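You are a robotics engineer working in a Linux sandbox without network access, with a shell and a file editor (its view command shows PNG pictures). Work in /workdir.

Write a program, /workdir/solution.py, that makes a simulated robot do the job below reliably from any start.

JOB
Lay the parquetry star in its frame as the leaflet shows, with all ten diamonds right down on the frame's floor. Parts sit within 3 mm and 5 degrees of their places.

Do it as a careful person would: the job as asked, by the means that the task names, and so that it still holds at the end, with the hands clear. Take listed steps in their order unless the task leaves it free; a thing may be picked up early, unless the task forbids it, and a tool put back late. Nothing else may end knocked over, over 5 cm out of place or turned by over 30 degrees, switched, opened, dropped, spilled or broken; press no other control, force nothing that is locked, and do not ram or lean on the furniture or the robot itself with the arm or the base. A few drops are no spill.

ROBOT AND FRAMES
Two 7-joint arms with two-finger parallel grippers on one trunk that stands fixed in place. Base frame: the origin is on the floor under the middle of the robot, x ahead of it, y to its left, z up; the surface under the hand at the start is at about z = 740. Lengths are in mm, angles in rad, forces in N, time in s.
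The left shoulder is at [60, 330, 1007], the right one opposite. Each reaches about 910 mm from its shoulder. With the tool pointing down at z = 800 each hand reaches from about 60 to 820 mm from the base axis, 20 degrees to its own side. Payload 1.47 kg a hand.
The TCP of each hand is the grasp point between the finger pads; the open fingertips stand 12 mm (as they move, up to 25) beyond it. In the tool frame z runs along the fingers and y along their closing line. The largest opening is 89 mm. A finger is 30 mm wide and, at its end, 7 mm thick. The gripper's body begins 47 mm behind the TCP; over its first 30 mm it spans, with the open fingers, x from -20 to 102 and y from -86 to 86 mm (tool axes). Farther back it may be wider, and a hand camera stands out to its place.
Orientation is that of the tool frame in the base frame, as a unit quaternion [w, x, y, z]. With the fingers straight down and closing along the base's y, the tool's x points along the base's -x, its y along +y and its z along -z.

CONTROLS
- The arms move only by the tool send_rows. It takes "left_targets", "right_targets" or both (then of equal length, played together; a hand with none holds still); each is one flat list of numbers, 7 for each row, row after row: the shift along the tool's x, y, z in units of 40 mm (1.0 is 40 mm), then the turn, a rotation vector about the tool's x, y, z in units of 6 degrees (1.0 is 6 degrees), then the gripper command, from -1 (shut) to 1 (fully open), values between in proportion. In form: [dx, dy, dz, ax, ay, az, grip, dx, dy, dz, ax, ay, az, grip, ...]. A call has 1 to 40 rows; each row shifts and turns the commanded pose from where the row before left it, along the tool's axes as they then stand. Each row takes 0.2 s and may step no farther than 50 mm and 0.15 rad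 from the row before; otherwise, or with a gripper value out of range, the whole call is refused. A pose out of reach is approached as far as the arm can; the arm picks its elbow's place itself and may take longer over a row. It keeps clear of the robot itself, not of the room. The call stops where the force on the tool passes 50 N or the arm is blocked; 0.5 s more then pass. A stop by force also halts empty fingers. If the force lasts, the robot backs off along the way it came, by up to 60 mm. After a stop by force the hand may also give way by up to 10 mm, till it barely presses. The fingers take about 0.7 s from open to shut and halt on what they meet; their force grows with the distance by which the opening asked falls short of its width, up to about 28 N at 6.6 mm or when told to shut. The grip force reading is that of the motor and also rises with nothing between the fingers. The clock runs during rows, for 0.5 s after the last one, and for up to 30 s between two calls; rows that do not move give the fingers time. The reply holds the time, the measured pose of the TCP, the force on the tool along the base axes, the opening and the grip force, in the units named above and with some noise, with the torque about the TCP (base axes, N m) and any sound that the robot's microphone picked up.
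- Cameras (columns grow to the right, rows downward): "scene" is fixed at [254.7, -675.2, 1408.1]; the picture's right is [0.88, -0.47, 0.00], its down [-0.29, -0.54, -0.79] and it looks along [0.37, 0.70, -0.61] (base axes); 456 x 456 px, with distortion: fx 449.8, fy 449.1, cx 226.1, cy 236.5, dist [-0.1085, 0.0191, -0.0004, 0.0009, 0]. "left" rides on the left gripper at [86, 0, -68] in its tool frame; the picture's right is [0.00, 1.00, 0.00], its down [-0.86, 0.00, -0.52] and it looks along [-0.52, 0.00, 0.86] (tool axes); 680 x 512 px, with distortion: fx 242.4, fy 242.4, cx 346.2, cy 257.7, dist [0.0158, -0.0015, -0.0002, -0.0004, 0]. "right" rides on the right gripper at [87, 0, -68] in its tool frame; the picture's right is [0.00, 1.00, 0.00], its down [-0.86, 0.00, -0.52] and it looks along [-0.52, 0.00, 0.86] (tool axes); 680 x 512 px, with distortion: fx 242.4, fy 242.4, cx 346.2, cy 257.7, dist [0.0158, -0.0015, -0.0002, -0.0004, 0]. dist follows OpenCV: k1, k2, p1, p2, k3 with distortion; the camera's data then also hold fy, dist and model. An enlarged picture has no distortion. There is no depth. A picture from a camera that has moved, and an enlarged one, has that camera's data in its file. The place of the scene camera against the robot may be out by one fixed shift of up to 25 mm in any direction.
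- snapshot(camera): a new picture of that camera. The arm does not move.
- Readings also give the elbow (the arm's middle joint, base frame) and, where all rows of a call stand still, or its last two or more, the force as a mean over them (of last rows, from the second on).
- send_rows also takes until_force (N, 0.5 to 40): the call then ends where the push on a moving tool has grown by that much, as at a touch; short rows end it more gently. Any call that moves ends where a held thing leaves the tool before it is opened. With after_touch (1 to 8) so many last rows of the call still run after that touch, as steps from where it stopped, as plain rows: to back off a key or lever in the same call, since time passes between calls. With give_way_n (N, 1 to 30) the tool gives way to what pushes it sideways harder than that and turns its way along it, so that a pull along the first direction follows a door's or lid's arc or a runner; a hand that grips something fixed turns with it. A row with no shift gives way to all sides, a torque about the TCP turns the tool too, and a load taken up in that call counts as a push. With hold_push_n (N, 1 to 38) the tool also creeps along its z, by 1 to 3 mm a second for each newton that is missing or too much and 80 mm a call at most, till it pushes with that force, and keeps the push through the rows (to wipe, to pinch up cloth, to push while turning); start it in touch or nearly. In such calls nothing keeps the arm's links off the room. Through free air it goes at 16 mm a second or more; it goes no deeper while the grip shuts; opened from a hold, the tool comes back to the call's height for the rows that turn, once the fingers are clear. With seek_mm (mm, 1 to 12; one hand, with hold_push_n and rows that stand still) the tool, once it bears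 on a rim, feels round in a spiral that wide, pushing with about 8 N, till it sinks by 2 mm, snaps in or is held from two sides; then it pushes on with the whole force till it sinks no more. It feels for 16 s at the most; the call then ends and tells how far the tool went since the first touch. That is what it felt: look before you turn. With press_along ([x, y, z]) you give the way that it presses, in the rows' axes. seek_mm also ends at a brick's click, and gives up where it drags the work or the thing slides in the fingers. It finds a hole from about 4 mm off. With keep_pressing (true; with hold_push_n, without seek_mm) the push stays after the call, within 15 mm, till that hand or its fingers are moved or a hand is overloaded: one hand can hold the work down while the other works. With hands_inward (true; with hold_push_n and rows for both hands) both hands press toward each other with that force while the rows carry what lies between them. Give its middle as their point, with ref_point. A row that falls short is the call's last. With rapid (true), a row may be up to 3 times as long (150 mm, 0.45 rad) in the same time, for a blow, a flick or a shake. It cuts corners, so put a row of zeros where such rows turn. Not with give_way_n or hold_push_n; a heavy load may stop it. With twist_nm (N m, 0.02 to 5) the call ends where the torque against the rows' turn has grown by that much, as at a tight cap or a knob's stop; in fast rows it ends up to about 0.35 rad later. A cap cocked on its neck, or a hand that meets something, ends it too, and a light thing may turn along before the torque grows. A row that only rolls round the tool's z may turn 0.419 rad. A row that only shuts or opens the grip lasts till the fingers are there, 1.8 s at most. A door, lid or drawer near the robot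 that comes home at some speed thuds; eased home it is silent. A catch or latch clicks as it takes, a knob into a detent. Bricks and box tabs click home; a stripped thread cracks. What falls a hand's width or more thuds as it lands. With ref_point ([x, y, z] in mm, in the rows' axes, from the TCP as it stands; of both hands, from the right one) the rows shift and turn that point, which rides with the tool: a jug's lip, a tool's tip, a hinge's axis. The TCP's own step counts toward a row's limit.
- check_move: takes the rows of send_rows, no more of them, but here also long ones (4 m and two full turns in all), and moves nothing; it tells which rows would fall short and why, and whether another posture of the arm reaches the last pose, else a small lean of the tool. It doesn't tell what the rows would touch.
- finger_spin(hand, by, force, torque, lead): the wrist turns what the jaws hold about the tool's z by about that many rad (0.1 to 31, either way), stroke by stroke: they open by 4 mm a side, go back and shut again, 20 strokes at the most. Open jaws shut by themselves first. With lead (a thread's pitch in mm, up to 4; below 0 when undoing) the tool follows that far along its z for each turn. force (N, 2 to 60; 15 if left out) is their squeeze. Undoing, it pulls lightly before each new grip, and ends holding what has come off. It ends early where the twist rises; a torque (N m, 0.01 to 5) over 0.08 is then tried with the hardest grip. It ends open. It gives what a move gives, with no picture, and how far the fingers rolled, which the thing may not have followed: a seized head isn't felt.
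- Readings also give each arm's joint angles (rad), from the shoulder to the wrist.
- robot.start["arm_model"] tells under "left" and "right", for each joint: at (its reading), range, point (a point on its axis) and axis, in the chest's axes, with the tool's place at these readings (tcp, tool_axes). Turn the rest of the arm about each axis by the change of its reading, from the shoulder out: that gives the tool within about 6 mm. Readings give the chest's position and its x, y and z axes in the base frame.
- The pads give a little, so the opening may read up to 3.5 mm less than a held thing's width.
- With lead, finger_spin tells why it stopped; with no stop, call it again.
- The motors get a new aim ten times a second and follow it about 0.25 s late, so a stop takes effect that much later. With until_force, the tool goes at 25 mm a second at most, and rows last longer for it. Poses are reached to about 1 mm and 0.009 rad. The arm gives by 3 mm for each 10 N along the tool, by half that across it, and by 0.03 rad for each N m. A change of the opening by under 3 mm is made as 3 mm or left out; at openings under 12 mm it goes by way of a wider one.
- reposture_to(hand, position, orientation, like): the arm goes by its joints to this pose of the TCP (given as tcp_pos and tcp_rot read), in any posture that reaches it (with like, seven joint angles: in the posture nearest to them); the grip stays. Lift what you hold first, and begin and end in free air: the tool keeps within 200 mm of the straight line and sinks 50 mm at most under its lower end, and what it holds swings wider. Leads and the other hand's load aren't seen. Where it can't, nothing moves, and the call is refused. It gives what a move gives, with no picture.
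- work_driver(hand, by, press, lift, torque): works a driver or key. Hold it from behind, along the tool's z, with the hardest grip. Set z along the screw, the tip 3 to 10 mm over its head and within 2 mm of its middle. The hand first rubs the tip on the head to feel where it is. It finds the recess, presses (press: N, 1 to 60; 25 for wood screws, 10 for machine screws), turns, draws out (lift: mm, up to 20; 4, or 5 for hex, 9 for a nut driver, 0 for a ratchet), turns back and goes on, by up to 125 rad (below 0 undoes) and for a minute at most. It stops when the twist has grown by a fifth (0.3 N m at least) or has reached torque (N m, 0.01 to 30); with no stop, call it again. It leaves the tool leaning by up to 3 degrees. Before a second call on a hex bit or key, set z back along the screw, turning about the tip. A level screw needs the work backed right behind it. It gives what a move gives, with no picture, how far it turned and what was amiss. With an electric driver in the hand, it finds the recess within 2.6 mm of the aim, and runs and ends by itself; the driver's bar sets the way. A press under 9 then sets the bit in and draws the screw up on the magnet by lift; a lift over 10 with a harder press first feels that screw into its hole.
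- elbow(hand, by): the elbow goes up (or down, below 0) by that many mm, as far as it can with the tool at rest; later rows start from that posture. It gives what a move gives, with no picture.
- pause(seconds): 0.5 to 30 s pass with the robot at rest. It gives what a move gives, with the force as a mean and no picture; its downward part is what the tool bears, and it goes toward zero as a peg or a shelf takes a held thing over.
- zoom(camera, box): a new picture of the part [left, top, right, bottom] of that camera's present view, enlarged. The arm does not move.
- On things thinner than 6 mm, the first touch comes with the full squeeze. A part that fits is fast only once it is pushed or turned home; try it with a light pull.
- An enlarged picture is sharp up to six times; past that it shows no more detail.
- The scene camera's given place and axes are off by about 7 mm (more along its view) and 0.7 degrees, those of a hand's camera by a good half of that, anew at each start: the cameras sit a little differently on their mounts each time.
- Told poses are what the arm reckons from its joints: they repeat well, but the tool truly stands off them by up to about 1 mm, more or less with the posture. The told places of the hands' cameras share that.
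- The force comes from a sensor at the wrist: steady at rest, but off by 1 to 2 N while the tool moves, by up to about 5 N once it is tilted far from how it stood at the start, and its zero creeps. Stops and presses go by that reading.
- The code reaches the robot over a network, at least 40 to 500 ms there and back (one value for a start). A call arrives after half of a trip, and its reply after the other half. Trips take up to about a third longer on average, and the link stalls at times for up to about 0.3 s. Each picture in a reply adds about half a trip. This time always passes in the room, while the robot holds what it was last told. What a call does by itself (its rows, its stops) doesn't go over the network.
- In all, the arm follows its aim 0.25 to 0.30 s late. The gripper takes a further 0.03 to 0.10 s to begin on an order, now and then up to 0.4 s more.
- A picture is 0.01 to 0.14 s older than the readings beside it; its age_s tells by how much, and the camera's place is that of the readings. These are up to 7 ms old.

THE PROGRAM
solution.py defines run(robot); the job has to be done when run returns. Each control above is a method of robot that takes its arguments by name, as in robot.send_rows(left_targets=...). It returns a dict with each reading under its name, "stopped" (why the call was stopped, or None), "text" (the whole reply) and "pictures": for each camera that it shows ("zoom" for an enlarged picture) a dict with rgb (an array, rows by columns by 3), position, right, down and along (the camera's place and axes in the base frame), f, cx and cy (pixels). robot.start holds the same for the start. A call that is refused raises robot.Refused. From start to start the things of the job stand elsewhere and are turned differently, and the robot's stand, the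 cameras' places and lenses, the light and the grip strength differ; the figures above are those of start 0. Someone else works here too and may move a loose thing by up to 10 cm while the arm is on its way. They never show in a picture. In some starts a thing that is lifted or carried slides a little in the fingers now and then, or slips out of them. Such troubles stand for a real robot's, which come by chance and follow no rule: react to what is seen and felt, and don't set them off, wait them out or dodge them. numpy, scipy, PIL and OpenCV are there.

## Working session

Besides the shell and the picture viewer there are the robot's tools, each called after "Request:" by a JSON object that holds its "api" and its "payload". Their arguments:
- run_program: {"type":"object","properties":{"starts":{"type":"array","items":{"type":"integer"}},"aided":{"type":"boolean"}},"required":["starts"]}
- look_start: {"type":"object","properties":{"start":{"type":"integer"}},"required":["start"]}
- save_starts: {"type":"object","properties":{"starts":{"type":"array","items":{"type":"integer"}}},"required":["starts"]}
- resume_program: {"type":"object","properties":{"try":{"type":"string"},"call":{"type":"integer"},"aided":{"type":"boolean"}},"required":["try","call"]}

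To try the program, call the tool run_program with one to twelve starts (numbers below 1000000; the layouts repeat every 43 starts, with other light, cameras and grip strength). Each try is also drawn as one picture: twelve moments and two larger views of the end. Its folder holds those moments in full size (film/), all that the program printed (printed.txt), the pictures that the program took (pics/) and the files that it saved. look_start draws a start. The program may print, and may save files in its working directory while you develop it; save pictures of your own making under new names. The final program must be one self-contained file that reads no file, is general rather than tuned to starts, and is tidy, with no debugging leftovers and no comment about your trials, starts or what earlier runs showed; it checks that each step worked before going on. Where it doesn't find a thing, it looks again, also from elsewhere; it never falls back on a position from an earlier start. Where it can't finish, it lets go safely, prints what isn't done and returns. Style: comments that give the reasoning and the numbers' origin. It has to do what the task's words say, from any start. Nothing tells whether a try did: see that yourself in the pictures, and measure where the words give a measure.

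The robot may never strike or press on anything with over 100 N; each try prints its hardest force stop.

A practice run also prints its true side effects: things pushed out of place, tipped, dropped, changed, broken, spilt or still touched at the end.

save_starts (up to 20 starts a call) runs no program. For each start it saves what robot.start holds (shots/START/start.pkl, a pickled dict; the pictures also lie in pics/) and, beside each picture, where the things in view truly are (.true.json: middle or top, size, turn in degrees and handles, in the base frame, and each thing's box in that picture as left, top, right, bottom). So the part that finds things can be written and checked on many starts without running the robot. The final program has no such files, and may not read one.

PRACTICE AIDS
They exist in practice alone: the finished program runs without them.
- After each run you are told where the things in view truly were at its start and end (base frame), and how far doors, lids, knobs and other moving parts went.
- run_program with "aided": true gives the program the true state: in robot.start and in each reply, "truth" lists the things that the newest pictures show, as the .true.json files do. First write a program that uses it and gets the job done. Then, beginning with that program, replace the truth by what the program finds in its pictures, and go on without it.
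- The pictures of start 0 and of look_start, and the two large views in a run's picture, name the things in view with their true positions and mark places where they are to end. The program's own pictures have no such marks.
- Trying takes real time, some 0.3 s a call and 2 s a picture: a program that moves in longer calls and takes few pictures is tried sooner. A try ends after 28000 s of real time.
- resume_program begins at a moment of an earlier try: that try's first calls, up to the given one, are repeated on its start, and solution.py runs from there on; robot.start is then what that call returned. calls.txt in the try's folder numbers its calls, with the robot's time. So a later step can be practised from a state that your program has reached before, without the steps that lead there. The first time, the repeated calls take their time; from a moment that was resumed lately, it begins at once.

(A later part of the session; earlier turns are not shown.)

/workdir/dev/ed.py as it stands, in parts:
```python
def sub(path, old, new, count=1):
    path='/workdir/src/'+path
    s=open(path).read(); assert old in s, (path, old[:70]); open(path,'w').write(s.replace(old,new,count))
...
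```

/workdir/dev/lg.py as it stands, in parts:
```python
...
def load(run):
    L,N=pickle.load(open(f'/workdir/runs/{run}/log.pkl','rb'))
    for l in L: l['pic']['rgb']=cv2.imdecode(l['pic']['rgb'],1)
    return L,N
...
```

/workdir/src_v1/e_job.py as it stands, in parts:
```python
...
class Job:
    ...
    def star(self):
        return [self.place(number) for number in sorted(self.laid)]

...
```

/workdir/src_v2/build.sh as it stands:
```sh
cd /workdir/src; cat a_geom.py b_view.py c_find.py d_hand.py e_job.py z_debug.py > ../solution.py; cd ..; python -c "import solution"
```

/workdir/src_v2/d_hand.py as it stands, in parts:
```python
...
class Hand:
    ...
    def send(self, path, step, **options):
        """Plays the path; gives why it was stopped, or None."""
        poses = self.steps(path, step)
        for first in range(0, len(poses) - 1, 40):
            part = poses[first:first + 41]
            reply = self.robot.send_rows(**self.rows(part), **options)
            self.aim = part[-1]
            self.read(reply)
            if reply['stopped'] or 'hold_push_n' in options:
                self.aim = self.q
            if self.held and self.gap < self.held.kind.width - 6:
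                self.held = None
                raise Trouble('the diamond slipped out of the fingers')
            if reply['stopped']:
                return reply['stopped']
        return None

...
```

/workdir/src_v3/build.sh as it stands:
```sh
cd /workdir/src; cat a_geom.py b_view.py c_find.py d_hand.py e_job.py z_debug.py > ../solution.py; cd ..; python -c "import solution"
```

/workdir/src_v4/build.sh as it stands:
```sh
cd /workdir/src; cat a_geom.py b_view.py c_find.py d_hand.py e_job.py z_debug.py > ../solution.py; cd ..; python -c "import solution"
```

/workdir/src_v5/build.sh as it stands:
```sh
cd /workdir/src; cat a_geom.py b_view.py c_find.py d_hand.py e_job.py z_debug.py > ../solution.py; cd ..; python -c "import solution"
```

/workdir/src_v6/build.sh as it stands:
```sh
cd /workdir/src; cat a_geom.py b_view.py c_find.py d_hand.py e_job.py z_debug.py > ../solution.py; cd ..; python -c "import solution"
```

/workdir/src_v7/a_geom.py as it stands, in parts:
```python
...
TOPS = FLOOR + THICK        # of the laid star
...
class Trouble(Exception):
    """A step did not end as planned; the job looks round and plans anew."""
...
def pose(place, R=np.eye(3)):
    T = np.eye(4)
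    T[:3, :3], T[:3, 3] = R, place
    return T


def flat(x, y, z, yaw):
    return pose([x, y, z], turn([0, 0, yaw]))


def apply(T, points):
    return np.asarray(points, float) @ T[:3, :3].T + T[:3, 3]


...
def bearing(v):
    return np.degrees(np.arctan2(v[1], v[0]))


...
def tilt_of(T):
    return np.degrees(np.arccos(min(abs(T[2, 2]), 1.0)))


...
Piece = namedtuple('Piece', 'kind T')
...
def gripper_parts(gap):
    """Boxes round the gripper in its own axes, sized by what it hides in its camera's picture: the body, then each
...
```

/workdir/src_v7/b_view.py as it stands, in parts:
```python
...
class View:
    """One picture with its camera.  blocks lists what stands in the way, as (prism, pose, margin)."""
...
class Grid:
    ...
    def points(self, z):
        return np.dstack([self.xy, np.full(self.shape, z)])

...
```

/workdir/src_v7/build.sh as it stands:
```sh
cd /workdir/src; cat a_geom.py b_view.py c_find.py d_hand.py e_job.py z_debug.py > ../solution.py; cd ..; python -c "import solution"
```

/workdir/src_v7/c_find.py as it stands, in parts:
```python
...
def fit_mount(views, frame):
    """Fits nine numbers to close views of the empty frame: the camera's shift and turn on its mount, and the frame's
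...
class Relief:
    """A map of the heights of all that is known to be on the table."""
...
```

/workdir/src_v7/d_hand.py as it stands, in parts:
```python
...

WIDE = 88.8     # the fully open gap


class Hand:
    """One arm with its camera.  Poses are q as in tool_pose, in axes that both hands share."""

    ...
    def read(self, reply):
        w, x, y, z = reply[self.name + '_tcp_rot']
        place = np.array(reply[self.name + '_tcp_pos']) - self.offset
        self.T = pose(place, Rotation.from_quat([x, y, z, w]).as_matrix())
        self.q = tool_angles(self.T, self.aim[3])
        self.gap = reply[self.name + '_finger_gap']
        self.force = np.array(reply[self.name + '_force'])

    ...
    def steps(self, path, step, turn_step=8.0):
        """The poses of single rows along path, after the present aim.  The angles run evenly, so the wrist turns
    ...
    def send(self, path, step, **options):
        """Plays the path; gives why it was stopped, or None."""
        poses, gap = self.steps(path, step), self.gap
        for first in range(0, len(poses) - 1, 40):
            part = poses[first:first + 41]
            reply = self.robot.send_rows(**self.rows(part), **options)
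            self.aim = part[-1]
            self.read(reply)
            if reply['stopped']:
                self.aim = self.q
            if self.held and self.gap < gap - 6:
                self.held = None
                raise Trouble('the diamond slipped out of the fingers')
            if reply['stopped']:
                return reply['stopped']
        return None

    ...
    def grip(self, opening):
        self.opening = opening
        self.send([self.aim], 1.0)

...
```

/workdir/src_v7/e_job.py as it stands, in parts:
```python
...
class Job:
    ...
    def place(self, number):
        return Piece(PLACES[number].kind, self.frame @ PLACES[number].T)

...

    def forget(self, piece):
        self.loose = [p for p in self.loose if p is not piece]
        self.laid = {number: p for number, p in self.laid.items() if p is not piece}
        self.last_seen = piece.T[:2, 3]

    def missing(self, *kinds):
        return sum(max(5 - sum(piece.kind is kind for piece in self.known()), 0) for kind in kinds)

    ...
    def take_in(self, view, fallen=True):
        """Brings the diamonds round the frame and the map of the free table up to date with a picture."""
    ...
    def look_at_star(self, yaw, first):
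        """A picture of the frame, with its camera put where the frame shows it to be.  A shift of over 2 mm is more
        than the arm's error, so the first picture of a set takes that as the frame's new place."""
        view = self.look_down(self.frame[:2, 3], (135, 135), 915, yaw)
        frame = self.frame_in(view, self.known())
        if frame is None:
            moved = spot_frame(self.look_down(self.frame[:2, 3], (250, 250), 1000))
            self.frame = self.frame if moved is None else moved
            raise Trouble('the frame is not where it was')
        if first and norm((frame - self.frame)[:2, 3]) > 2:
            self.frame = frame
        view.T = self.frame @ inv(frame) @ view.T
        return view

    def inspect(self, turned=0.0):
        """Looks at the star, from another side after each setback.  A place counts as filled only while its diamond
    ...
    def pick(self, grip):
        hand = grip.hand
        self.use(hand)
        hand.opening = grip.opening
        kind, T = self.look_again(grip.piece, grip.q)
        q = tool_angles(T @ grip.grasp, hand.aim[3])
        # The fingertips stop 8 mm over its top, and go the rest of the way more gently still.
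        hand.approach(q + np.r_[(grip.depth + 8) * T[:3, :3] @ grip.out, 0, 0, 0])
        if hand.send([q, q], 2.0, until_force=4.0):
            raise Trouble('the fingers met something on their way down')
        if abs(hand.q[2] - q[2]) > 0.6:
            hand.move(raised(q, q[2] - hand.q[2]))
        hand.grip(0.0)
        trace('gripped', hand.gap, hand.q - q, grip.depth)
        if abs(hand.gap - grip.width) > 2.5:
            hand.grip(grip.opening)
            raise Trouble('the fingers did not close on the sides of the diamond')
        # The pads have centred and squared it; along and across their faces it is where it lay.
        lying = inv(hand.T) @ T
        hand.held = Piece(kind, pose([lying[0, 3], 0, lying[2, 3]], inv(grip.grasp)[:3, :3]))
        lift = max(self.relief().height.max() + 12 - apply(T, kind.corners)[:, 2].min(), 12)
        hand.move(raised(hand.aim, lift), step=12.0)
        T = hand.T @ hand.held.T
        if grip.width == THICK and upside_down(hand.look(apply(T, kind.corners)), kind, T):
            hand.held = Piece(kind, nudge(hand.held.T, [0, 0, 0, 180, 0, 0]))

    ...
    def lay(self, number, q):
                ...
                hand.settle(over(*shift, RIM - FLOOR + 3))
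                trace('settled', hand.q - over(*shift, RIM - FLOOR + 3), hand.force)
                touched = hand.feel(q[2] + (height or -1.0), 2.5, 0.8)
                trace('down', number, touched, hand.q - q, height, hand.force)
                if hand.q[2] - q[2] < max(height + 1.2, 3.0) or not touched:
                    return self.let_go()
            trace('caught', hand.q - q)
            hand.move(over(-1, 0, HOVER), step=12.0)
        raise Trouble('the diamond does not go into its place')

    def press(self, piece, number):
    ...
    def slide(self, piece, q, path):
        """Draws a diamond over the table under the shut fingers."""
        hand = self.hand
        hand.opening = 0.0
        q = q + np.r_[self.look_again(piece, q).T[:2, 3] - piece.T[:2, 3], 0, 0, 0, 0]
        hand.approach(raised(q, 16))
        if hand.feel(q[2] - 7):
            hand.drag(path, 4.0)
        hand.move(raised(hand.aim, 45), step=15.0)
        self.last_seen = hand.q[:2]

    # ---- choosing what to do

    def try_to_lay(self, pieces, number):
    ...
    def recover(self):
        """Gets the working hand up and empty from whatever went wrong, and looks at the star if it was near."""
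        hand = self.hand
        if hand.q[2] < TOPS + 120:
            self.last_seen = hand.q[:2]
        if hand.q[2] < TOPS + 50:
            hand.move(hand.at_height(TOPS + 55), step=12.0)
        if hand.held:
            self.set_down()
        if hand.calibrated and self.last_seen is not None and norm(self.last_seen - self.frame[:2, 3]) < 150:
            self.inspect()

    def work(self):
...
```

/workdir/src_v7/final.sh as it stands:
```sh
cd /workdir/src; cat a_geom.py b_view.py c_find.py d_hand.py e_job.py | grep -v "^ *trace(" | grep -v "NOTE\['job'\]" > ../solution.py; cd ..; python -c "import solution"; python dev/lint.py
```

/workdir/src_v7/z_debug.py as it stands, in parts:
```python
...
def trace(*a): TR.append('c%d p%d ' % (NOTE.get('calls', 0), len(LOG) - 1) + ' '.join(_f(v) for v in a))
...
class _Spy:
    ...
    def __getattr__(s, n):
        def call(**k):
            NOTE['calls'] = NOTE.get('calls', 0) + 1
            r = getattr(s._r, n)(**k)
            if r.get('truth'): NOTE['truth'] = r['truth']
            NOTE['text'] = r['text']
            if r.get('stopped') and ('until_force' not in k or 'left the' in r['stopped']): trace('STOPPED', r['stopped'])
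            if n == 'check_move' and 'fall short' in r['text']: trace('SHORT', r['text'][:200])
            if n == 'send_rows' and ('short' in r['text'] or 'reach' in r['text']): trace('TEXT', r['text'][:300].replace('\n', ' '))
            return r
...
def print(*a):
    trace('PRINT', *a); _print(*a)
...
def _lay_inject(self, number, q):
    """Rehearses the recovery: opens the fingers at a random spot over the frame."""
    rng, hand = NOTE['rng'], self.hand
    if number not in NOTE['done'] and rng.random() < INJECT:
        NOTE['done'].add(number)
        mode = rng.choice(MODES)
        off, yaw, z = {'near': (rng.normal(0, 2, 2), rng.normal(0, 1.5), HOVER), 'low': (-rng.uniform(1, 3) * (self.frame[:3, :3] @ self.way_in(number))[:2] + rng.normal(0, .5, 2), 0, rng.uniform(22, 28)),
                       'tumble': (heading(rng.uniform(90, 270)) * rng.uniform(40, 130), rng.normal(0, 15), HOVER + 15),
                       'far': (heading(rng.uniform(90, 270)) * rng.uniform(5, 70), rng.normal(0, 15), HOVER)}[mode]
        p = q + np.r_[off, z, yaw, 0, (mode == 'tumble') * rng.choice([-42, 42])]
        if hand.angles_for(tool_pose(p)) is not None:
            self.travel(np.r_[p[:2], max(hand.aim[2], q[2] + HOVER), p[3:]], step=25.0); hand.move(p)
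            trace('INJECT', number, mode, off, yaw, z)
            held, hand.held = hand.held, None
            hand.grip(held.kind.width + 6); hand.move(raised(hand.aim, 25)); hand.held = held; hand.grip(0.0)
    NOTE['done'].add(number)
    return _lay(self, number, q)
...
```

```bash
cd /workdir && cat src/a_geom.py; cat dev/ed.py
```

```text
"""Lays the parquetry star: five broad diamonds round the middle of the frame, five slim ones between their tips.

The joints of the star are only 0.6 mm wide, finer than the cameras' told places.  So each hand first calibrates
its camera on the empty frame, and each diamond is measured against the frame in one picture while it hangs over
its place.  It then goes in under a force limit, is pressed home, and is checked by touch and by sight.
A diamond that cannot go from where it lies to its place in one grip is first set down, or slid, somewhere handier.
After any setback the hands look round again, and the next step is planned from what they see.
Lengths are in mm and angles in degrees.
"""
from collections import Counter, namedtuple
from itertools import product

import cv2
import numpy as np
from numpy.linalg import inv, norm
from scipy import ndimage
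from scipy.optimize import least_squares
from scipy.spatial.transform import Rotation

# Heights.  The table's is given, the others are measured by touch and with the hand cameras.  Each hand ties its own
# readings to them by touching the frame's floor.
TABLE = 740.0
MAT = TABLE + 3             # the thin mat under the frame
FLOOR = MAT + 8             # the frame's bottom board
RIM = FLOOR + 10
THICK = 20.0                # of a diamond
TOPS = FLOOR + THICK        # of the laid star

# Plan sizes, measured with the hand cameras.
SIDE = 50.0                 # the pattern's edge; each diamond is cut 0.3 smaller all round
INSET = 0.3
TOP_CHAMFER, FOOT_CHAMFER = 0.4, 0.8
FRAME_OUT, FRAME_IN, FRAME_CHAMFER = 97.5, 77.3, 0.8    # from the middle to the flats
MAT_HALF = 115.0

UP = np.array([0.0, 0.0, 1.0])


class Trouble(Exception):
    """A step did not end as planned; the job looks round and plans anew."""


# ---------------------------------------------------------------------------------------------------- geometry

def turn(degrees):
    """Rotation matrix of a rotation vector in degrees."""
    return cv2.Rodrigues(np.radians(np.asarray(degrees, float)))[0]


def turn_of(R):
    return np.degrees(Rotation.from_matrix(R).as_rotvec())


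def pose(place, R=np.eye(3)):
    T = np.eye(4)
    T[:3, :3], T[:3, 3] = R, place
    return T


def flat(x, y, z, yaw):
    return pose([x, y, z], turn([0, 0, yaw]))


def apply(T, points):
    return np.asarray(points, float) @ T[:3, :3].T + T[:3, 3]


def nudge(T, step):
    """T shifted along, and turned about, its own axes."""
    return T @ pose(step[:3], turn(step[3:6]))


def heading(degrees):
    return np.array([np.cos(np.radians(degrees)), np.sin(np.radians(degrees))])


def bearing(v):
    return np.degrees(np.arctan2(v[1], v[0]))


def wrap(degrees, period=360.0):
    return (degrees + period / 2) % period - period / 2


def tilt_of(T):
    return np.degrees(np.arccos(min(abs(T[2, 2]), 1.0)))


def tool_pose(q):
    """q = x, y, z, yaw, lean (about the closing line), roll.  With all angles 0 the fingers point down."""
    return pose(q[:3], turn([0, 0, q[3]]) @ turn([0, 180 + q[4], 0]) @ turn([q[5], 0, 0]))


def tool_angles(T, near_yaw):
    """The inverse of tool_pose, with the yaw nearest to the given one."""
    yaw, lean, roll = Rotation.from_matrix(turn([0, 180, 0]) @ T[:3, :3]).as_euler('ZYX', degrees=True)
    return np.r_[T[:3, 3], near_yaw + wrap(-yaw - near_yaw), lean, roll]


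class Prism:
    """A convex outline (anticlockwise) drawn up from z0 to z1."""

    def __init__(self, outline, z0, z1):
        self.outline = np.array(outline, float)
        self.n = len(self.outline)
        along = np.roll(self.outline, -1, 0) - self.outline
        out = np.c_[along[:, 1], -along[:, 0]] / norm(along, axis=1)[:, None]
        self.normals = np.r_[np.c_[out, np.zeros(self.n)], [UP, -UP]]
        self.levels = np.r_[(out * self.outline).sum(1), z1, -z0]
        self.corners = np.r_[np.c_[self.outline, np.full(self.n, z1)], np.c_[self.outline, np.full(self.n, z0)]]

    def outside_by(self, points):
        """How far points lie outside the nearest face's plane (below 0: inside)."""
        return (points @ self.normals.T - self.levels).max(-1)

    def hides(self, eye, points, grow):
        """Which sight lines from eye to points pass through the prism, grown all round."""
        room = self.levels + grow - self.normals @ eye
        rate = (points - eye) @ self.normals.T
        t = room / np.where(rate == 0, 1e-9, rate)
        return np.maximum(np.where(rate < 0, t, 0).max(1), 0) < np.minimum(np.where(rate >= 0, t, 1).min(1), 1)

    def edges(self, eye):
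        """The edges of a diamond that are seen from eye, as (start, end, slack, side); upright ones have no side."""
        front, n, C, edges = self.normals @ eye > self.levels, self.n, self.corners, []
        for i, N in enumerate(self.normals[:n]):
            j = (i + 1) % n
            if front[i] or front[n]:
                edges.append((*chamfered(C[i], C[j], N, UP, TOP_CHAMFER, eye), i))
            if front[i] or front[n + 1]:
                edges.append((*chamfered(C[n + i], C[n + j], N, -UP, FOOT_CHAMFER, eye), i))
            if front[i] != front[j]:
                edges.append((C[j], C[n + j], 0 * N, -1))
        return edges


def chamfered(a, b, first, second, size, eye):
    """How the edge a-b between two faces with these normals shows.  A chamfer in view may show either of its two
    lines, so it is given by its middle, with the way from there to them as slack."""
    if (first + second) @ (eye - a) > 0:
        back, slack = size * (first + second) / 2, size * (first - second) / 2
    else:
        back, slack = size * (second if (first - second) @ (eye - a) > 0 else first), np.zeros(3)
    return a - back, b - back, slack


def box(x0, x1, y0, y1, z0, z1):
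    return Prism([[x0, y0], [x1, y0], [x1, y1], [x0, y1]], z0, z1)


CORE = 3.0      # a diamond is probed by points this far inside it, which forgives a pose that is a little off


class Diamond(Prism):
    """A kind of diamond, about its middle, with x along its long diagonal."""

    def __init__(self, name, half_angle):
        self.name, self.half_angle = name, half_angle
        h = np.radians(half_angle)
        self.long = SIDE * np.cos(h) - INSET / np.sin(h)
        self.short = self.long * np.tan(h)
        self.width = SIDE * np.sin(2 * h) - 2 * INSET       # between parallel sides
        super().__init__([[self.long, 0], [0, self.short], [-self.long, 0], [0, -self.short]], -THICK / 2, THICK / 2)
        self.skin, self.core = (np.concatenate([self.section(inset, z * (THICK / 2 - inset), 6) for z in (1, 0, -1)])
                                for inset in (0, CORE))

    def section(self, inset, z, count=5):
        """Points spread over its section at the level z, inset from its sides."""
        size = 1 - 2 * inset / self.width
        u, v = np.meshgrid(*[np.linspace(-size / 2, size / 2, count)] * 2)
        return np.c_[(u + v).ravel() * self.long, (u - v).ravel() * self.short, np.full(count ** 2, z)]

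    def top_edges(self, _eye):
        """Like edges, but those of its flat top alone: in the frame, no more of it can be relied on to show."""
        size = 1 - 2 * TOP_CHAMFER / self.width
        C = self.corners[:4] * [size, size, 1]
        return [(C[i], C[(i + 1) % 4], TOP_CHAMFER * self.normals[i], i) for i in range(4)]

    def upper_part(self, T):
        """The highest third of its core at the pose T."""
        points = apply(T, self.core)
        return points[np.argsort(-points[:, 2])[:len(points) // 3]]

    def slope(self, T):
        """How far it is from resting on one of its faces, lying or standing."""
        return np.degrees(np.arccos(min((self.normals @ T[2, :3]).max(), 1.0)))


BROAD, SLIM = Diamond('broad', 36.0), Diamond('slim', 18.0)
Piece = namedtuple('Piece', 'kind T')

# The frame's own axes: origin in its middle at the rim's height, x through the corner farthest from the robot.
FRAME, HOLLOW = (Prism([heading(36 * i) * flats / np.cos(np.radians(18)) for i in range(10)], low - RIM, 0)
                 for flats, low in ((FRAME_OUT, MAT), (FRAME_IN, FLOOR)))
RIM_PARTS = [Prism([FRAME.outline[i - 1], FRAME.outline[i], HOLLOW.outline[i], HOLLOW.outline[i - 1]], MAT - RIM, 0)
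             for i in range(10)]

# The leaflet's places, in its order.  The broad diamonds meet in the middle: the first points away from the robot,
# up the page in the view from above, and the others follow anticlockwise; so do the slim ones, from the first's left.
LEVEL = FLOOR + THICK / 2 - RIM
BROAD_RADIUS, SLIM_RADIUS = SIDE * np.cos(np.radians(36)), SIDE * (1 + np.sin(np.radians(18)))
PLACES = ([Piece(BROAD, flat(*(BROAD_RADIUS * heading(a)), LEVEL, a)) for a in range(0, 360, 72)]
          + [Piece(SLIM, flat(*(SLIM_RADIUS * heading(a)), LEVEL, a + 90)) for a in range(36, 360, 72)])


def occluders(frame, pieces):
    """The rim and the pieces as things that hide others; a little shrunk, so that a flush neighbour's edge shows."""
    return [(part, frame, -0.3) for part in RIM_PARTS] + [(kind, T, -0.3) for kind, T in pieces]


def frame_edges(eye):
    """The edges of the frame's outer wall that are seen from eye, and the inner edge of its rim."""
    edges = []
    for i in range(10):
        j, N = (i + 1) % 10, FRAME.normals[i]
        a, b, wall_in_view = FRAME.corners[i], FRAME.corners[j], N @ eye > FRAME.levels[i]
        if wall_in_view:
            edges.append((FRAME.corners[10 + i], FRAME.corners[10 + j], 0 * N, i))
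        if wall_in_view or (N + UP) @ (eye - a) < 0:
            edges.append((*chamfered(a, b, N, UP, FRAME_CHAMFER, eye), i))
        else:
            edges.append((a - FRAME_CHAMFER * UP, b - FRAME_CHAMFER * UP, 0 * N, i))
        edges.append((*chamfered(HOLLOW.corners[i], HOLLOW.corners[j], -N, UP, FRAME_CHAMFER, eye), 10 + i))
    return edges


def tip_length(gap):
    """How far the fingertips stand beyond the TCP (they swing on links; measured by touching a flat top)."""
    return np.interp(gap, [0, 29, 48, 62, 89], [24.4, 25.0, 23.3, 20.7, 12.4])


def gripper_parts(gap):
    """Boxes round the gripper in its own axes, sized by what it hides in its camera's picture: the body, then each
    finger's end, shank, knuckle and links."""
    tip, half = tip_length(gap), gap / 2
    parts = [box(-25, 30, -60, 60, -200, -47)]
    for side in (1, -1):
        for x, y0, y1, z0, z1 in ((15, half + 1, half + 8, tip - 40, tip),
                                  (15, half + 1, half + 13, tip - 55, tip - 15),
                                  (17, half + 3, half + 32, tip - 62, tip - 36),
                                  (17, half + 5, 90, -70, tip - 55)):
            parts.append(box(-x, x, *sorted((side * y0, side * y1)), z0, z1))
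    return parts


def gripper_points(gap):
    """Points on the gripper's outside, in its own axes: fingers and links as in gripper_parts, then the body and the
    camera as the task gives them.  The first 28 are the fingertips."""
    tip, half = tip_length(gap), gap / 2
    rings = [(-15, 15, half, tip), (-15, 15, half + 7, tip), (-15, 15, half + 13, tip - 15),
             (-17, 17, half + 32, tip - 36), (-20, 20, half + 42, -25), (-20, 20, half + 42, -77),
             (-20, 110, 50, -47), (-40, 110, 50, -77), (-40, 110, 15, -77), (-45, 110, 50, -180)]
    return np.array([(x, side * y, z) for x0, x1, y, z in rings for x in np.linspace(x0, x1, 7) for side in (1, -1)])


def sub(path, old, new, count=1):
    path='/workdir/src/'+path
    s=open(path).read(); assert old in s, (path, old[:70]); open(path,'w').write(s.replace(old,new,count))
def between(path, start, end, new):
    path='/workdir/src/'+path
    s=open(path).read(); i=s.index(start); j=s.index(end,i) if end else len(s); open(path,'w').write(s[:i]+new+s[j:])
```

```bash
cd /workdir && cat > dev/replay.py <<'EOF'
"""Offline replay of perception from a run's pictures (no robot)."""
import sys, json, types, numpy as np
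from PIL import Image
def module(src='/workdir/src'):
    text=''.join(open(f'{src}/{f}.py').read() for f in ('a_geom','b_view','c_find','d_hand','e_job'))
    m=types.ModuleType('S'); 
    def _f(v):
        if isinstance(v,(float,np.floating)): return '%.2f'%v
        if isinstance(v,np.ndarray): return '['+' '.join('%.1f'%x for x in v.ravel())+']'
        if isinstance(v,(list,tuple)): return '('+' '.join(_f(x) for x in v)+')'
        return str(v)
    m.QUIET=set()
    m.trace=lambda *a: None if a[0] in m.QUIET else print('  ',*(_f(v) for v in a))
    m.NOTE={}
    exec(compile(text,'sol','exec'),m.__dict__); return m
def view(S,d,n,mount=np.zeros(6),offset=np.zeros(3),gap=88.8):
    f='%s/pics/%s_zoom'%(d,n)
    j=json.load(open(f+'.json')); j['rgb']=np.array(Image.open(f+'.png').convert('RGB'))
    v=S.View(j,offset,mount,[])
    tool=v.told@S.inv(S.pose([86.5, 0, -68], np.c_[[0, 1, 0], [-0.855, 0, -0.519], [-0.519, 0, 0.855]]))
    v.blocks=[(p,tool,1.0) for p in S.gripper_parts(gap)]; v.tool=tool
    return v
def job(S,frame):
    start={}
    for n in ('left','right'):
        start.update({n+'_tcp_rot':[0,0,1,0],n+'_tcp_pos':[400,0,1000],n+'_finger_gap':88.8,n+'_force':[0,0,0]})
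    j=S.Job(types.SimpleNamespace(start=start,Refused=KeyError))
    j.frame=frame; j.grid=S.Relief(frame,[]).grid
    j.bare=np.abs(S.apply(S.inv(frame), j.grid.points(S.RIM))[..., :2]).max(2) < S.MAT_HALF+4
    j.free,j.room=j.bare.copy(),np.zeros(j.grid.shape)
    return j
EOF
cat > /tmp/r1.py <<'EOF'
import sys; sys.path.insert(0,'/workdir/dev')
import replay as R, numpy as np
S=R.module(sys.argv[1] if len(sys.argv)>1 else '/workdir/src'); d='/workdir/runs/039_start4759'
F0=S.flat(585,50,S.RIM,0)
sh,mL,fL=S.fit_mount([R.view(S,d,n) for n in ('017','019','022')],F0)
sh2,mR,fR=S.fit_mount([R.view(S,d,n) for n in ('037','040','042')],F0)
print(sh,mL,fL[:3,3],sh2,mR,fR[:3,3])
j=R.job(S,fL); oR=fR[:3,3]-fL[:3,3]
V=lambda n,h: R.view(S,d,n,*((mL,np.zeros(3)) if h=='L' else (mR,oR)))
S.QUIET={'confirm'}
j.take_in(V('026','L'),False); j.take_in(V('045','R'),False)
last=min(j.loose,key=lambda p:np.hypot(p.T[0,3]-694,p.T[1,3]+249)); j.loose=[last]
j.laid={n:j.place(n) for n in range(8)}
S.QUIET=set()
for n in ('329','346','348','351'): print(n,V(n,'L').tool[:3,3].round(),S.bearing(-V(n,'L').tool[:,0]))
q=[V('346','L'),V('348','L')]
j.look_down=lambda *a,**k:q.pop(0)
j.inspect()
print(j.frame[:3,3], j.missing(S.BROAD,S.SLIM))
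for h in 'L':
    j.take_in(V('351',h))
EOF
python /tmp/r1.py
```

```text
0.9770833333333332 [1.44398756 4.02134382 0.97480721 0.45380816 0.1767608  0.11718264] [585.19661934  49.82101811 761.        ] 0.9845833333333333 [-4.29367868 -1.72064396 -2.10367589  0.29148033  0.13078809  0.59262417] [584.65064458  49.50733262 761.        ]
   loose ((broad [718.0 229.0 752.0] 0) (broad [517.0 370.0 751.0] 0) (broad [653.0 384.0 752.0] 0) (broad [624.0 233.0 752.0] 0) (broad [516.0 221.0 751.0] 0))
   loose ((broad [718.0 229.0 752.0] 0) (broad [517.0 370.0 751.0] 0) (broad [653.0 384.0 752.0] 0) (broad [624.0 233.0 752.0] 0) (broad [516.0 221.0 751.0] 0) (slim [692.0 -250.0 750.0] 0) (slim [504.0 -132.0 749.0] 0) (slim [615.0 -148.0 750.0] 0) (slim [429.0 -214.0 749.0] 0) (slim [719.0 -131.0 749.0] 0))
329 [576.  48. 915.] 10.59692389432649
346 [577.  52. 914.] -13.970501012537904
348 [594.  62. 915.] -124.03522626424483
351 [542.  -5. 959.] -17.745760570171374
   frame [0.3 0.7 -0.1] 0.96 0.44 14Traceback (most recent call last):
  File "/tmp/r1.py", line 18, in <module>
    j.inspect()
    ~~~~~~~~~^^
  File "sol", line 1147, in inspect
  File "sol", line 1137, in look_at_star
S.Trouble: the frame is not where it was
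```

```bash
cd /workdir && sed -i "s/V('346','L'),V('348','L')/V('346','R'),V('348','R')/; s/for h in 'L'/for h in 'R'/" /tmp/r1.py && python /tmp/r1.py | tail -n +4
```

```text
329 [576.  48. 915.] 10.59692389432649
346 [577.  52. 914.] -13.970501012537904
348 [594.  62. 915.] -124.03522626424483
351 [542.  -5. 959.] -17.745760570171374
   frame [4.9 5.2 -0.1] 0.61 0.90 16
   frame [0.1 0.2 -0.1] 0.65 0.97 17
   confirm slim [573.2 -4.8 779.3] 0.07 0.60 8 0.65 0.86 True
   confirm slim [523.2 54.9 776.0] 0.18 0.71 8 0.69 1.00 False
   confirm slim [566.7 -0.1 779.2] 0.10 0.71 8 0.66 1.00 True
   confirm slim [521.2 58.2 781.0] 0.12 0.68 8 0.66 0.83 True
   confirm slim [642.5 96.8 779.6] 0.12 0.59 8 0.65 1.00 True
   confirm slim [575.0 -8.1 780.3] 0.02 0.49 8 0.60 0.75 True
   confirm slim [642.9 95.6 779.4] 0.01 0.53 8 0.58 1.00 True
   confirm slim [572.0 -15.8 771.5] 0.04 0.53 8 0.48 0.47 True
   confirm slim [570.1 -14.7 771.8] 0.01 0.45 8 0.48 0.50 True
   confirm slim [561.4 1.0 782.6] 0.10 0.58 8 0.54 0.86 True
   confirm slim [573.2 -4.8 779.3] 0.07 0.60 8 0.65 0.86 True
   confirm slim [523.5 57.3 778.4] 13.74 0.80 8 0.86 0.97 False
   confirm slim [523.2 54.9 776.0] 0.18 0.71 8 0.69 1.00 False
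   confirm slim [527.2 56.1 784.7] 38.85 0.69 8 0.70 0.78 True
   confirm slim [569.1 -1.9 780.6] 12.02 0.68 8 0.79 1.00 False
   confirm slim [526.9 54.8 783.9] 36.90 0.70 8 0.71 0.81 False
   confirm slim [523.4 57.3 778.3] 13.90 0.81 8 0.84 0.94 False
   confirm slim [566.7 -0.1 779.2] 0.10 0.71 8 0.66 1.00 True
   confirm slim [569.9 -4.2 781.2] 0.16 0.67 8 0.60 0.89 True
   confirm slim [566.4 -2.7 776.9] 11.87 0.70 8 0.84 1.00 False
   confirm slim [523.5 57.4 778.4] 13.64 0.80 8 0.86 0.97 False
   confirm slim [570.8 -5.0 781.6] 66.01 0.78 8 0.66 0.89 False
   confirm slim [566.1 -4.8 775.5] 24.90 0.67 8 0.87 0.89 False
   confirm slim [642.5 96.8 779.6] 0.12 0.59 8 0.65 1.00 True
   confirm slim [643.4 96.7 777.4] 4.99 0.70 8 0.78 1.00 False
   confirm slim [582.6 -14.6 783.2] 41.58 0.57 8 0.48 0.36 True
   confirm slim [640.6 94.9 782.6] 27.63 0.62 8 0.58 0.97 False
   confirm slim [643.2 96.6 777.9] 6.74 0.67 8 0.78 1.00 False
   confirm slim [637.9 96.0 784.9] 36.45 0.62 8 0.62 0.83 True
   confirm slim [638.5 96.7 782.2] 25.77 0.69 8 0.67 0.83 False
   confirm slim [575.2 -1.8 784.7] 89.97 0.63 6 0.52 0.83 True
   confirm slim [571.4 -10.3 778.7] 74.51 0.68 8 0.64 0.67 False
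   confirm slim [583.6 -14.8 782.9] 40.90 0.62 8 0.57 0.31 True
   confirm slim [581.7 -6.3 785.0] 89.91 0.78 6 0.56 0.89 True
   confirm slim [588.3 -11.6 786.9] 55.69 0.48 6 0.51 0.39 True
   confirm slim [526.0 63.3 786.6] 71.27 0.58 8 0.50 0.56 True
   confirm slim [517.2 70.3 787.9] 55.97 0.62 6 0.53 0.83 True
   confirm slim [594.2 -11.6 786.2] 56.35 0.49 6 0.50 0.25 True
   confirm slim [584.5 -14.5 783.3] 41.42 0.59 8 0.46 0.36 True
   confirm slim [517.1 67.9 787.8] 55.33 0.64 6 0.56 0.92 True
   confirm slim [525.4 49.9 788.4] 54.09 0.68 6 0.44 0.75 True
   confirm slim [585.2 -14.4 787.0] 49.60 0.65 6 0.54 0.22 False
   confirm slim [567.0 5.2 788.5] 28.09 0.60 8 0.57 0.83 True
   confirm slim [563.1 -16.2 784.5] 50.62 0.71 6 0.52 0.19 True
   confirm slim [517.3 71.9 788.1] 55.47 0.58 6 0.53 0.89 True
   confirm slim [575.8 -17.0 780.2] 43.67 0.52 8 0.41 0.42 True
   confirm slim [593.9 -10.5 784.0] 51.90 0.54 6 0.49 0.25 False
   loose ((slim [692.0 -250.0 750.0] 0))
   inspect 0 [1.0 0.8] -0.09 0.98 1.00
   inspect 1 [1.1 -0.3] -0.06 0.98 1.00
   inspect 2 [0.5 -1.5] -0.68 1.00 1.00
   inspect 3 [-1.1 -0.7] -0.59 0.99 1.00
   inspect 4 [-0.4 1.3] -0.18 0.93 1.00
   inspect 5 [0.5 -0.1] -0.14 0.97 1.00
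   inspect 6 [-0.9 -0.1] -0.48 0.98 1.00
   inspect 7 [0.2 0.4] -0.50 0.98 1.00
[590.09714461  54.96842565 761.        ] 1
   confirm slim [771.8 38.1 750.0] 0.02 0.62 4 0.68 0.31 True
   confirm slim [772.9 172.7 750.0] 0.01 0.59 4 0.54 0.57 True
   confirm slim [772.4 168.6 750.0] 0.01 0.60 4 0.53 0.54 True
   confirm slim [773.3 191.1 750.1] 0.01 0.49 4 0.54 0.52 True
   confirm slim [773.3 198.6 750.1] 0.01 0.47 4 0.59 0.52 True
   confirm slim [773.8 203.7 750.2] 0.02 0.60 3 0.56 0.48 True
   confirm slim [776.4 42.2 750.0] 0.02 0.64 4 0.48 0.39 True
   confirm slim [772.7 155.6 749.8] 0.03 0.40 4 0.38 0.50 True
   confirm slim [628.6 165.0 758.8] 68.18 0.79 3 0.76 0.81 True
   confirm slim [625.4 165.3 757.5] 69.81 0.77 3 0.76 0.86 True
   confirm slim [626.5 163.5 761.4] 68.59 0.78 3 0.76 0.69 True
   confirm slim [630.9 166.0 756.5] 69.12 0.76 3 0.77 0.78 True
   confirm slim [626.4 164.3 760.5] 68.68 1.00 2 0.76 0.72 True
   confirm slim [624.6 165.2 758.9] 65.62 0.86 3 0.78 0.83 True
   confirm slim [659.2 -268.9 773.1] 46.49 1.00 2 0.23 0.11 True
   confirm slim [639.3 165.5 758.2] 68.01 0.75 3 0.75 0.81 True
   confirm slim [640.9 166.9 755.8] 67.36 0.75 3 0.75 0.81 True
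   confirm slim [555.6 164.9 759.2] 68.49 0.61 3 0.76 0.69 False
   confirm slim [462.7 92.0 755.6] 87.45 1.00 2 0.76 0.25 True
   confirm slim [640.6 165.2 760.1] 66.44 0.80 4 0.76 0.81 True
   confirm slim [462.7 117.8 755.2] 88.22 1.00 2 0.75 0.39 True
   confirm slim [775.7 175.5 760.1] 57.57 0.67 4 0.71 1.00 True
   confirm slim [462.6 92.6 755.6] 88.20 1.00 2 0.75 0.25 True
   confirm slim [646.8 165.3 759.9] 65.89 0.73 4 0.79 0.75 True
   confirm slim [462.7 94.1 752.9] 88.37 1.00 2 0.75 0.33 True
   confirm slim [555.6 165.3 759.0] 67.56 0.53 4 0.76 0.71 True
   confirm slim [462.7 109.8 755.2] 88.36 1.00 2 0.75 0.31 True
   confirm slim [462.5 93.0 754.4] 89.98 1.00 2 0.75 0.47 True
   confirm slim [462.5 109.4 754.4] 89.98 1.00 2 0.76 0.53 True
   confirm slim [555.2 164.8 759.3] 62.56 0.80 2 0.77 0.67 False
   confirm slim [555.9 165.8 761.4] 62.58 0.53 3 0.78 0.72 False
   confirm slim [462.7 112.2 754.9] 88.29 0.98 2 0.77 0.50 True
   confirm slim [774.8 181.0 761.7] 54.47 0.79 4 0.85 0.97 True
   confirm slim [462.8 111.6 754.8] 87.44 1.00 2 0.75 0.39 True
   confirm slim [462.9 108.3 752.5] 87.61 1.00 2 0.76 0.50 True
   confirm slim [776.7 41.3 756.3] 64.47 0.66 4 0.61 0.75 True
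   confirm slim [775.0 184.2 761.5] 54.13 0.81 4 0.83 0.97 True
   confirm slim [642.1 166.4 757.6] 66.49 0.78 4 0.76 0.78 True
   confirm slim [649.7 165.8 761.4] 61.27 1.00 3 0.76 0.72 False
   confirm slim [555.7 165.5 761.0] 64.30 0.50 3 0.83 0.77 False
   confirm slim [776.3 189.2 760.9] 53.84 0.87 4 0.85 0.94 True
   confirm slim [775.1 36.8 757.1] 69.63 0.58 4 0.54 0.78 True
   confirm slim [774.8 41.2 757.1] 60.86 0.58 4 0.50 0.81 True
   confirm slim [669.5 -256.0 777.0] 78.36 0.46 1 0.74 0.00 True
   confirm slim [776.2 49.4 758.8] 60.61 0.54 4 0.65 0.63 True
   confirm slim [607.1 168.1 756.6] 62.94 1.00 2 0.83 0.78 True
   confirm slim [653.0 166.9 758.3] 62.92 1.00 2 0.82 0.78 False
   confirm slim [773.9 49.0 759.8] 64.11 0.59 4 0.65 0.67 True
   confirm slim [777.8 174.7 759.7] 50.96 0.85 4 0.84 1.00 True
   loose ((slim [692.0 -250.0 750.0] 0) (slim [607.0 168.0 757.0] 63))
```

```bash
cd /workdir && PYTHONPATH=dev python - <<'EOF'
from ed import sub
# laid diamonds ride with the frame
sub('e_job.py','''    def forget(self, piece):
''','''    def follow_frame(self, frame):
        """Notes a new place of the frame; the laid diamonds have gone along with it."""
        way, self.frame = frame @ inv(self.frame), frame
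        self.laid = {number: Piece(kind, way @ T) for number, (kind, T) in self.laid.items()}

    def forget(self, piece):
''')
sub('e_job.py','''            self.frame = self.frame if moved is None else moved
''','''            if moved is not None:
                self.follow_frame(moved)
''')
sub('e_job.py','''[:2, 3]) > 2:
            self.frame = frame
''','''[:2, 3]) > 2:
            self.follow_frame(frame)
''')
# look at the star after any trouble near it
sub('e_job.py','''            self.last_seen = hand.q[:2]
        if hand.q[2] < TOPS + 50:
''','''            self.last_seen = hand.q[:2]
        near = hand.calibrated and self.last_seen is not None and norm(self.last_seen - self.frame[:2, 3]) < 150
        if hand.q[2] < TOPS + 50:
''')
sub('e_job.py','''        if hand.calibrated and self.last_seen is not None and norm(self.last_seen - self.frame[:2, 3]) < 150:
            self.inspect()
''','''        if near:
            self.inspect()
''')
sub('e_job.py','''        raise Trouble('the diamond does not go into its place')
''','''        # Another one may lie there, and a doubtful sighting of a fallen diamond have made up the count.
        self.loose = [piece for piece in self.loose if tilt_of(piece.T) < 2]
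        raise Trouble('the diamond does not go into its place')
''')
# limited closure
sub('e_job.py','''        hand.grip(0.0)
        trace('gripped\'''','''        hand.grip(grip.width - SQUEEZE)
        trace('gripped\'''')
sub('d_hand.py','''WIDE = 88.8     # the fully open gap
''','''WIDE = 88.8     # the fully open gap
# A held diamond is squeezed by asking for this much less than its width.  6.6 mm give the full force; and should
# it slip, the fingers go on by only 4 mm each, instead of sweeping it against the star.
SQUEEZE = 8.0
''')
sub('d_hand.py','''        poses, gap = self.steps(path, step), self.gap
''','''        poses = self.steps(path, step)
''')
sub('d_hand.py','''            if self.held and self.gap < gap - 6:
''','''            if self.held and self.gap < self.opening + SQUEEZE / 2:
''')
sub('z_debug.py','hand.held = held; hand.grip(0.0)','hand.held = held; hand.grip(held.kind.width - SQUEEZE)')
sub('z_debug.py',"            NOTE['text'] = r['text']\n","""            NOTE['text'] = r['text']
            for h in NOTE['job'].hands:
                if h.held and n == 'send_rows': NOTE.setdefault('gaps', []).append((NOTE['calls'], h.held.kind.name, h.opening, r[h.name + '_finger_gap'], r[h.name + '_grip_force'], r['stopped']))
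""")
EOF
python /tmp/r1.py | tail -n +8 | grep -v confirm; grep -n "gripped" -r runs/03[0-5]*/trace.txt 2>/dev/null | awk '{print $4}' | sort -n | uniq -c | sort -k2 -n | head -60
```

```text
   frame [4.9 5.2 -0.1] 0.61 0.90 16
   frame [0.1 0.2 -0.1] 0.65 0.94 14
   loose ((slim [692.0 -250.0 750.0] 0) (slim [572.0 -7.0 766.0] 12))
   inspect 0 [1.0 0.8] -0.08 0.98 1.00
   inspect 1 [1.1 -0.3] -0.06 0.98 1.00
   inspect 2 [0.5 -1.5] -0.68 1.00 1.00
   inspect 3 [-1.1 -0.7] -0.59 0.99 1.00
   inspect 4 [-0.2 1.1] -0.35 0.91 1.00
   inspect 5 [0.5 -0.1] -0.14 0.97 1.00
   inspect 6 [-0.9 -0.1] -0.48 0.98 1.00
   inspect 7 [0.2 0.4] -0.50 0.98 1.00
[590.09714461  54.96842565 761.        ] 0
   loose ((slim [692.0 -250.0 750.0] 0) (slim [572.0 -7.0 766.0] 12))
      5 0.00
      1 4.80
      1 20.00
     17 28.70
     27 28.80
     22 28.90
      2 46.60
      6 46.70
      4 46.80
      1 46.90
     39 47.20
      7 47.30
      7 47.40
```

```bash
cd /workdir && sh src/build.sh && tail -3 solution.py && grep -n "^INJECT" solution.py
```

```text
    trace('cpu', _time.process_time() - t0)
    open('trace.txt', 'w').write('\n'.join(TR) + '\n')
    _pk.dump((LOG, NOTE), open('log.pkl', 'wb'))
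1669:INJECT = 0.0; MODES = ['near', 'near', 'low', 'far', 'far', 'tumble']
```

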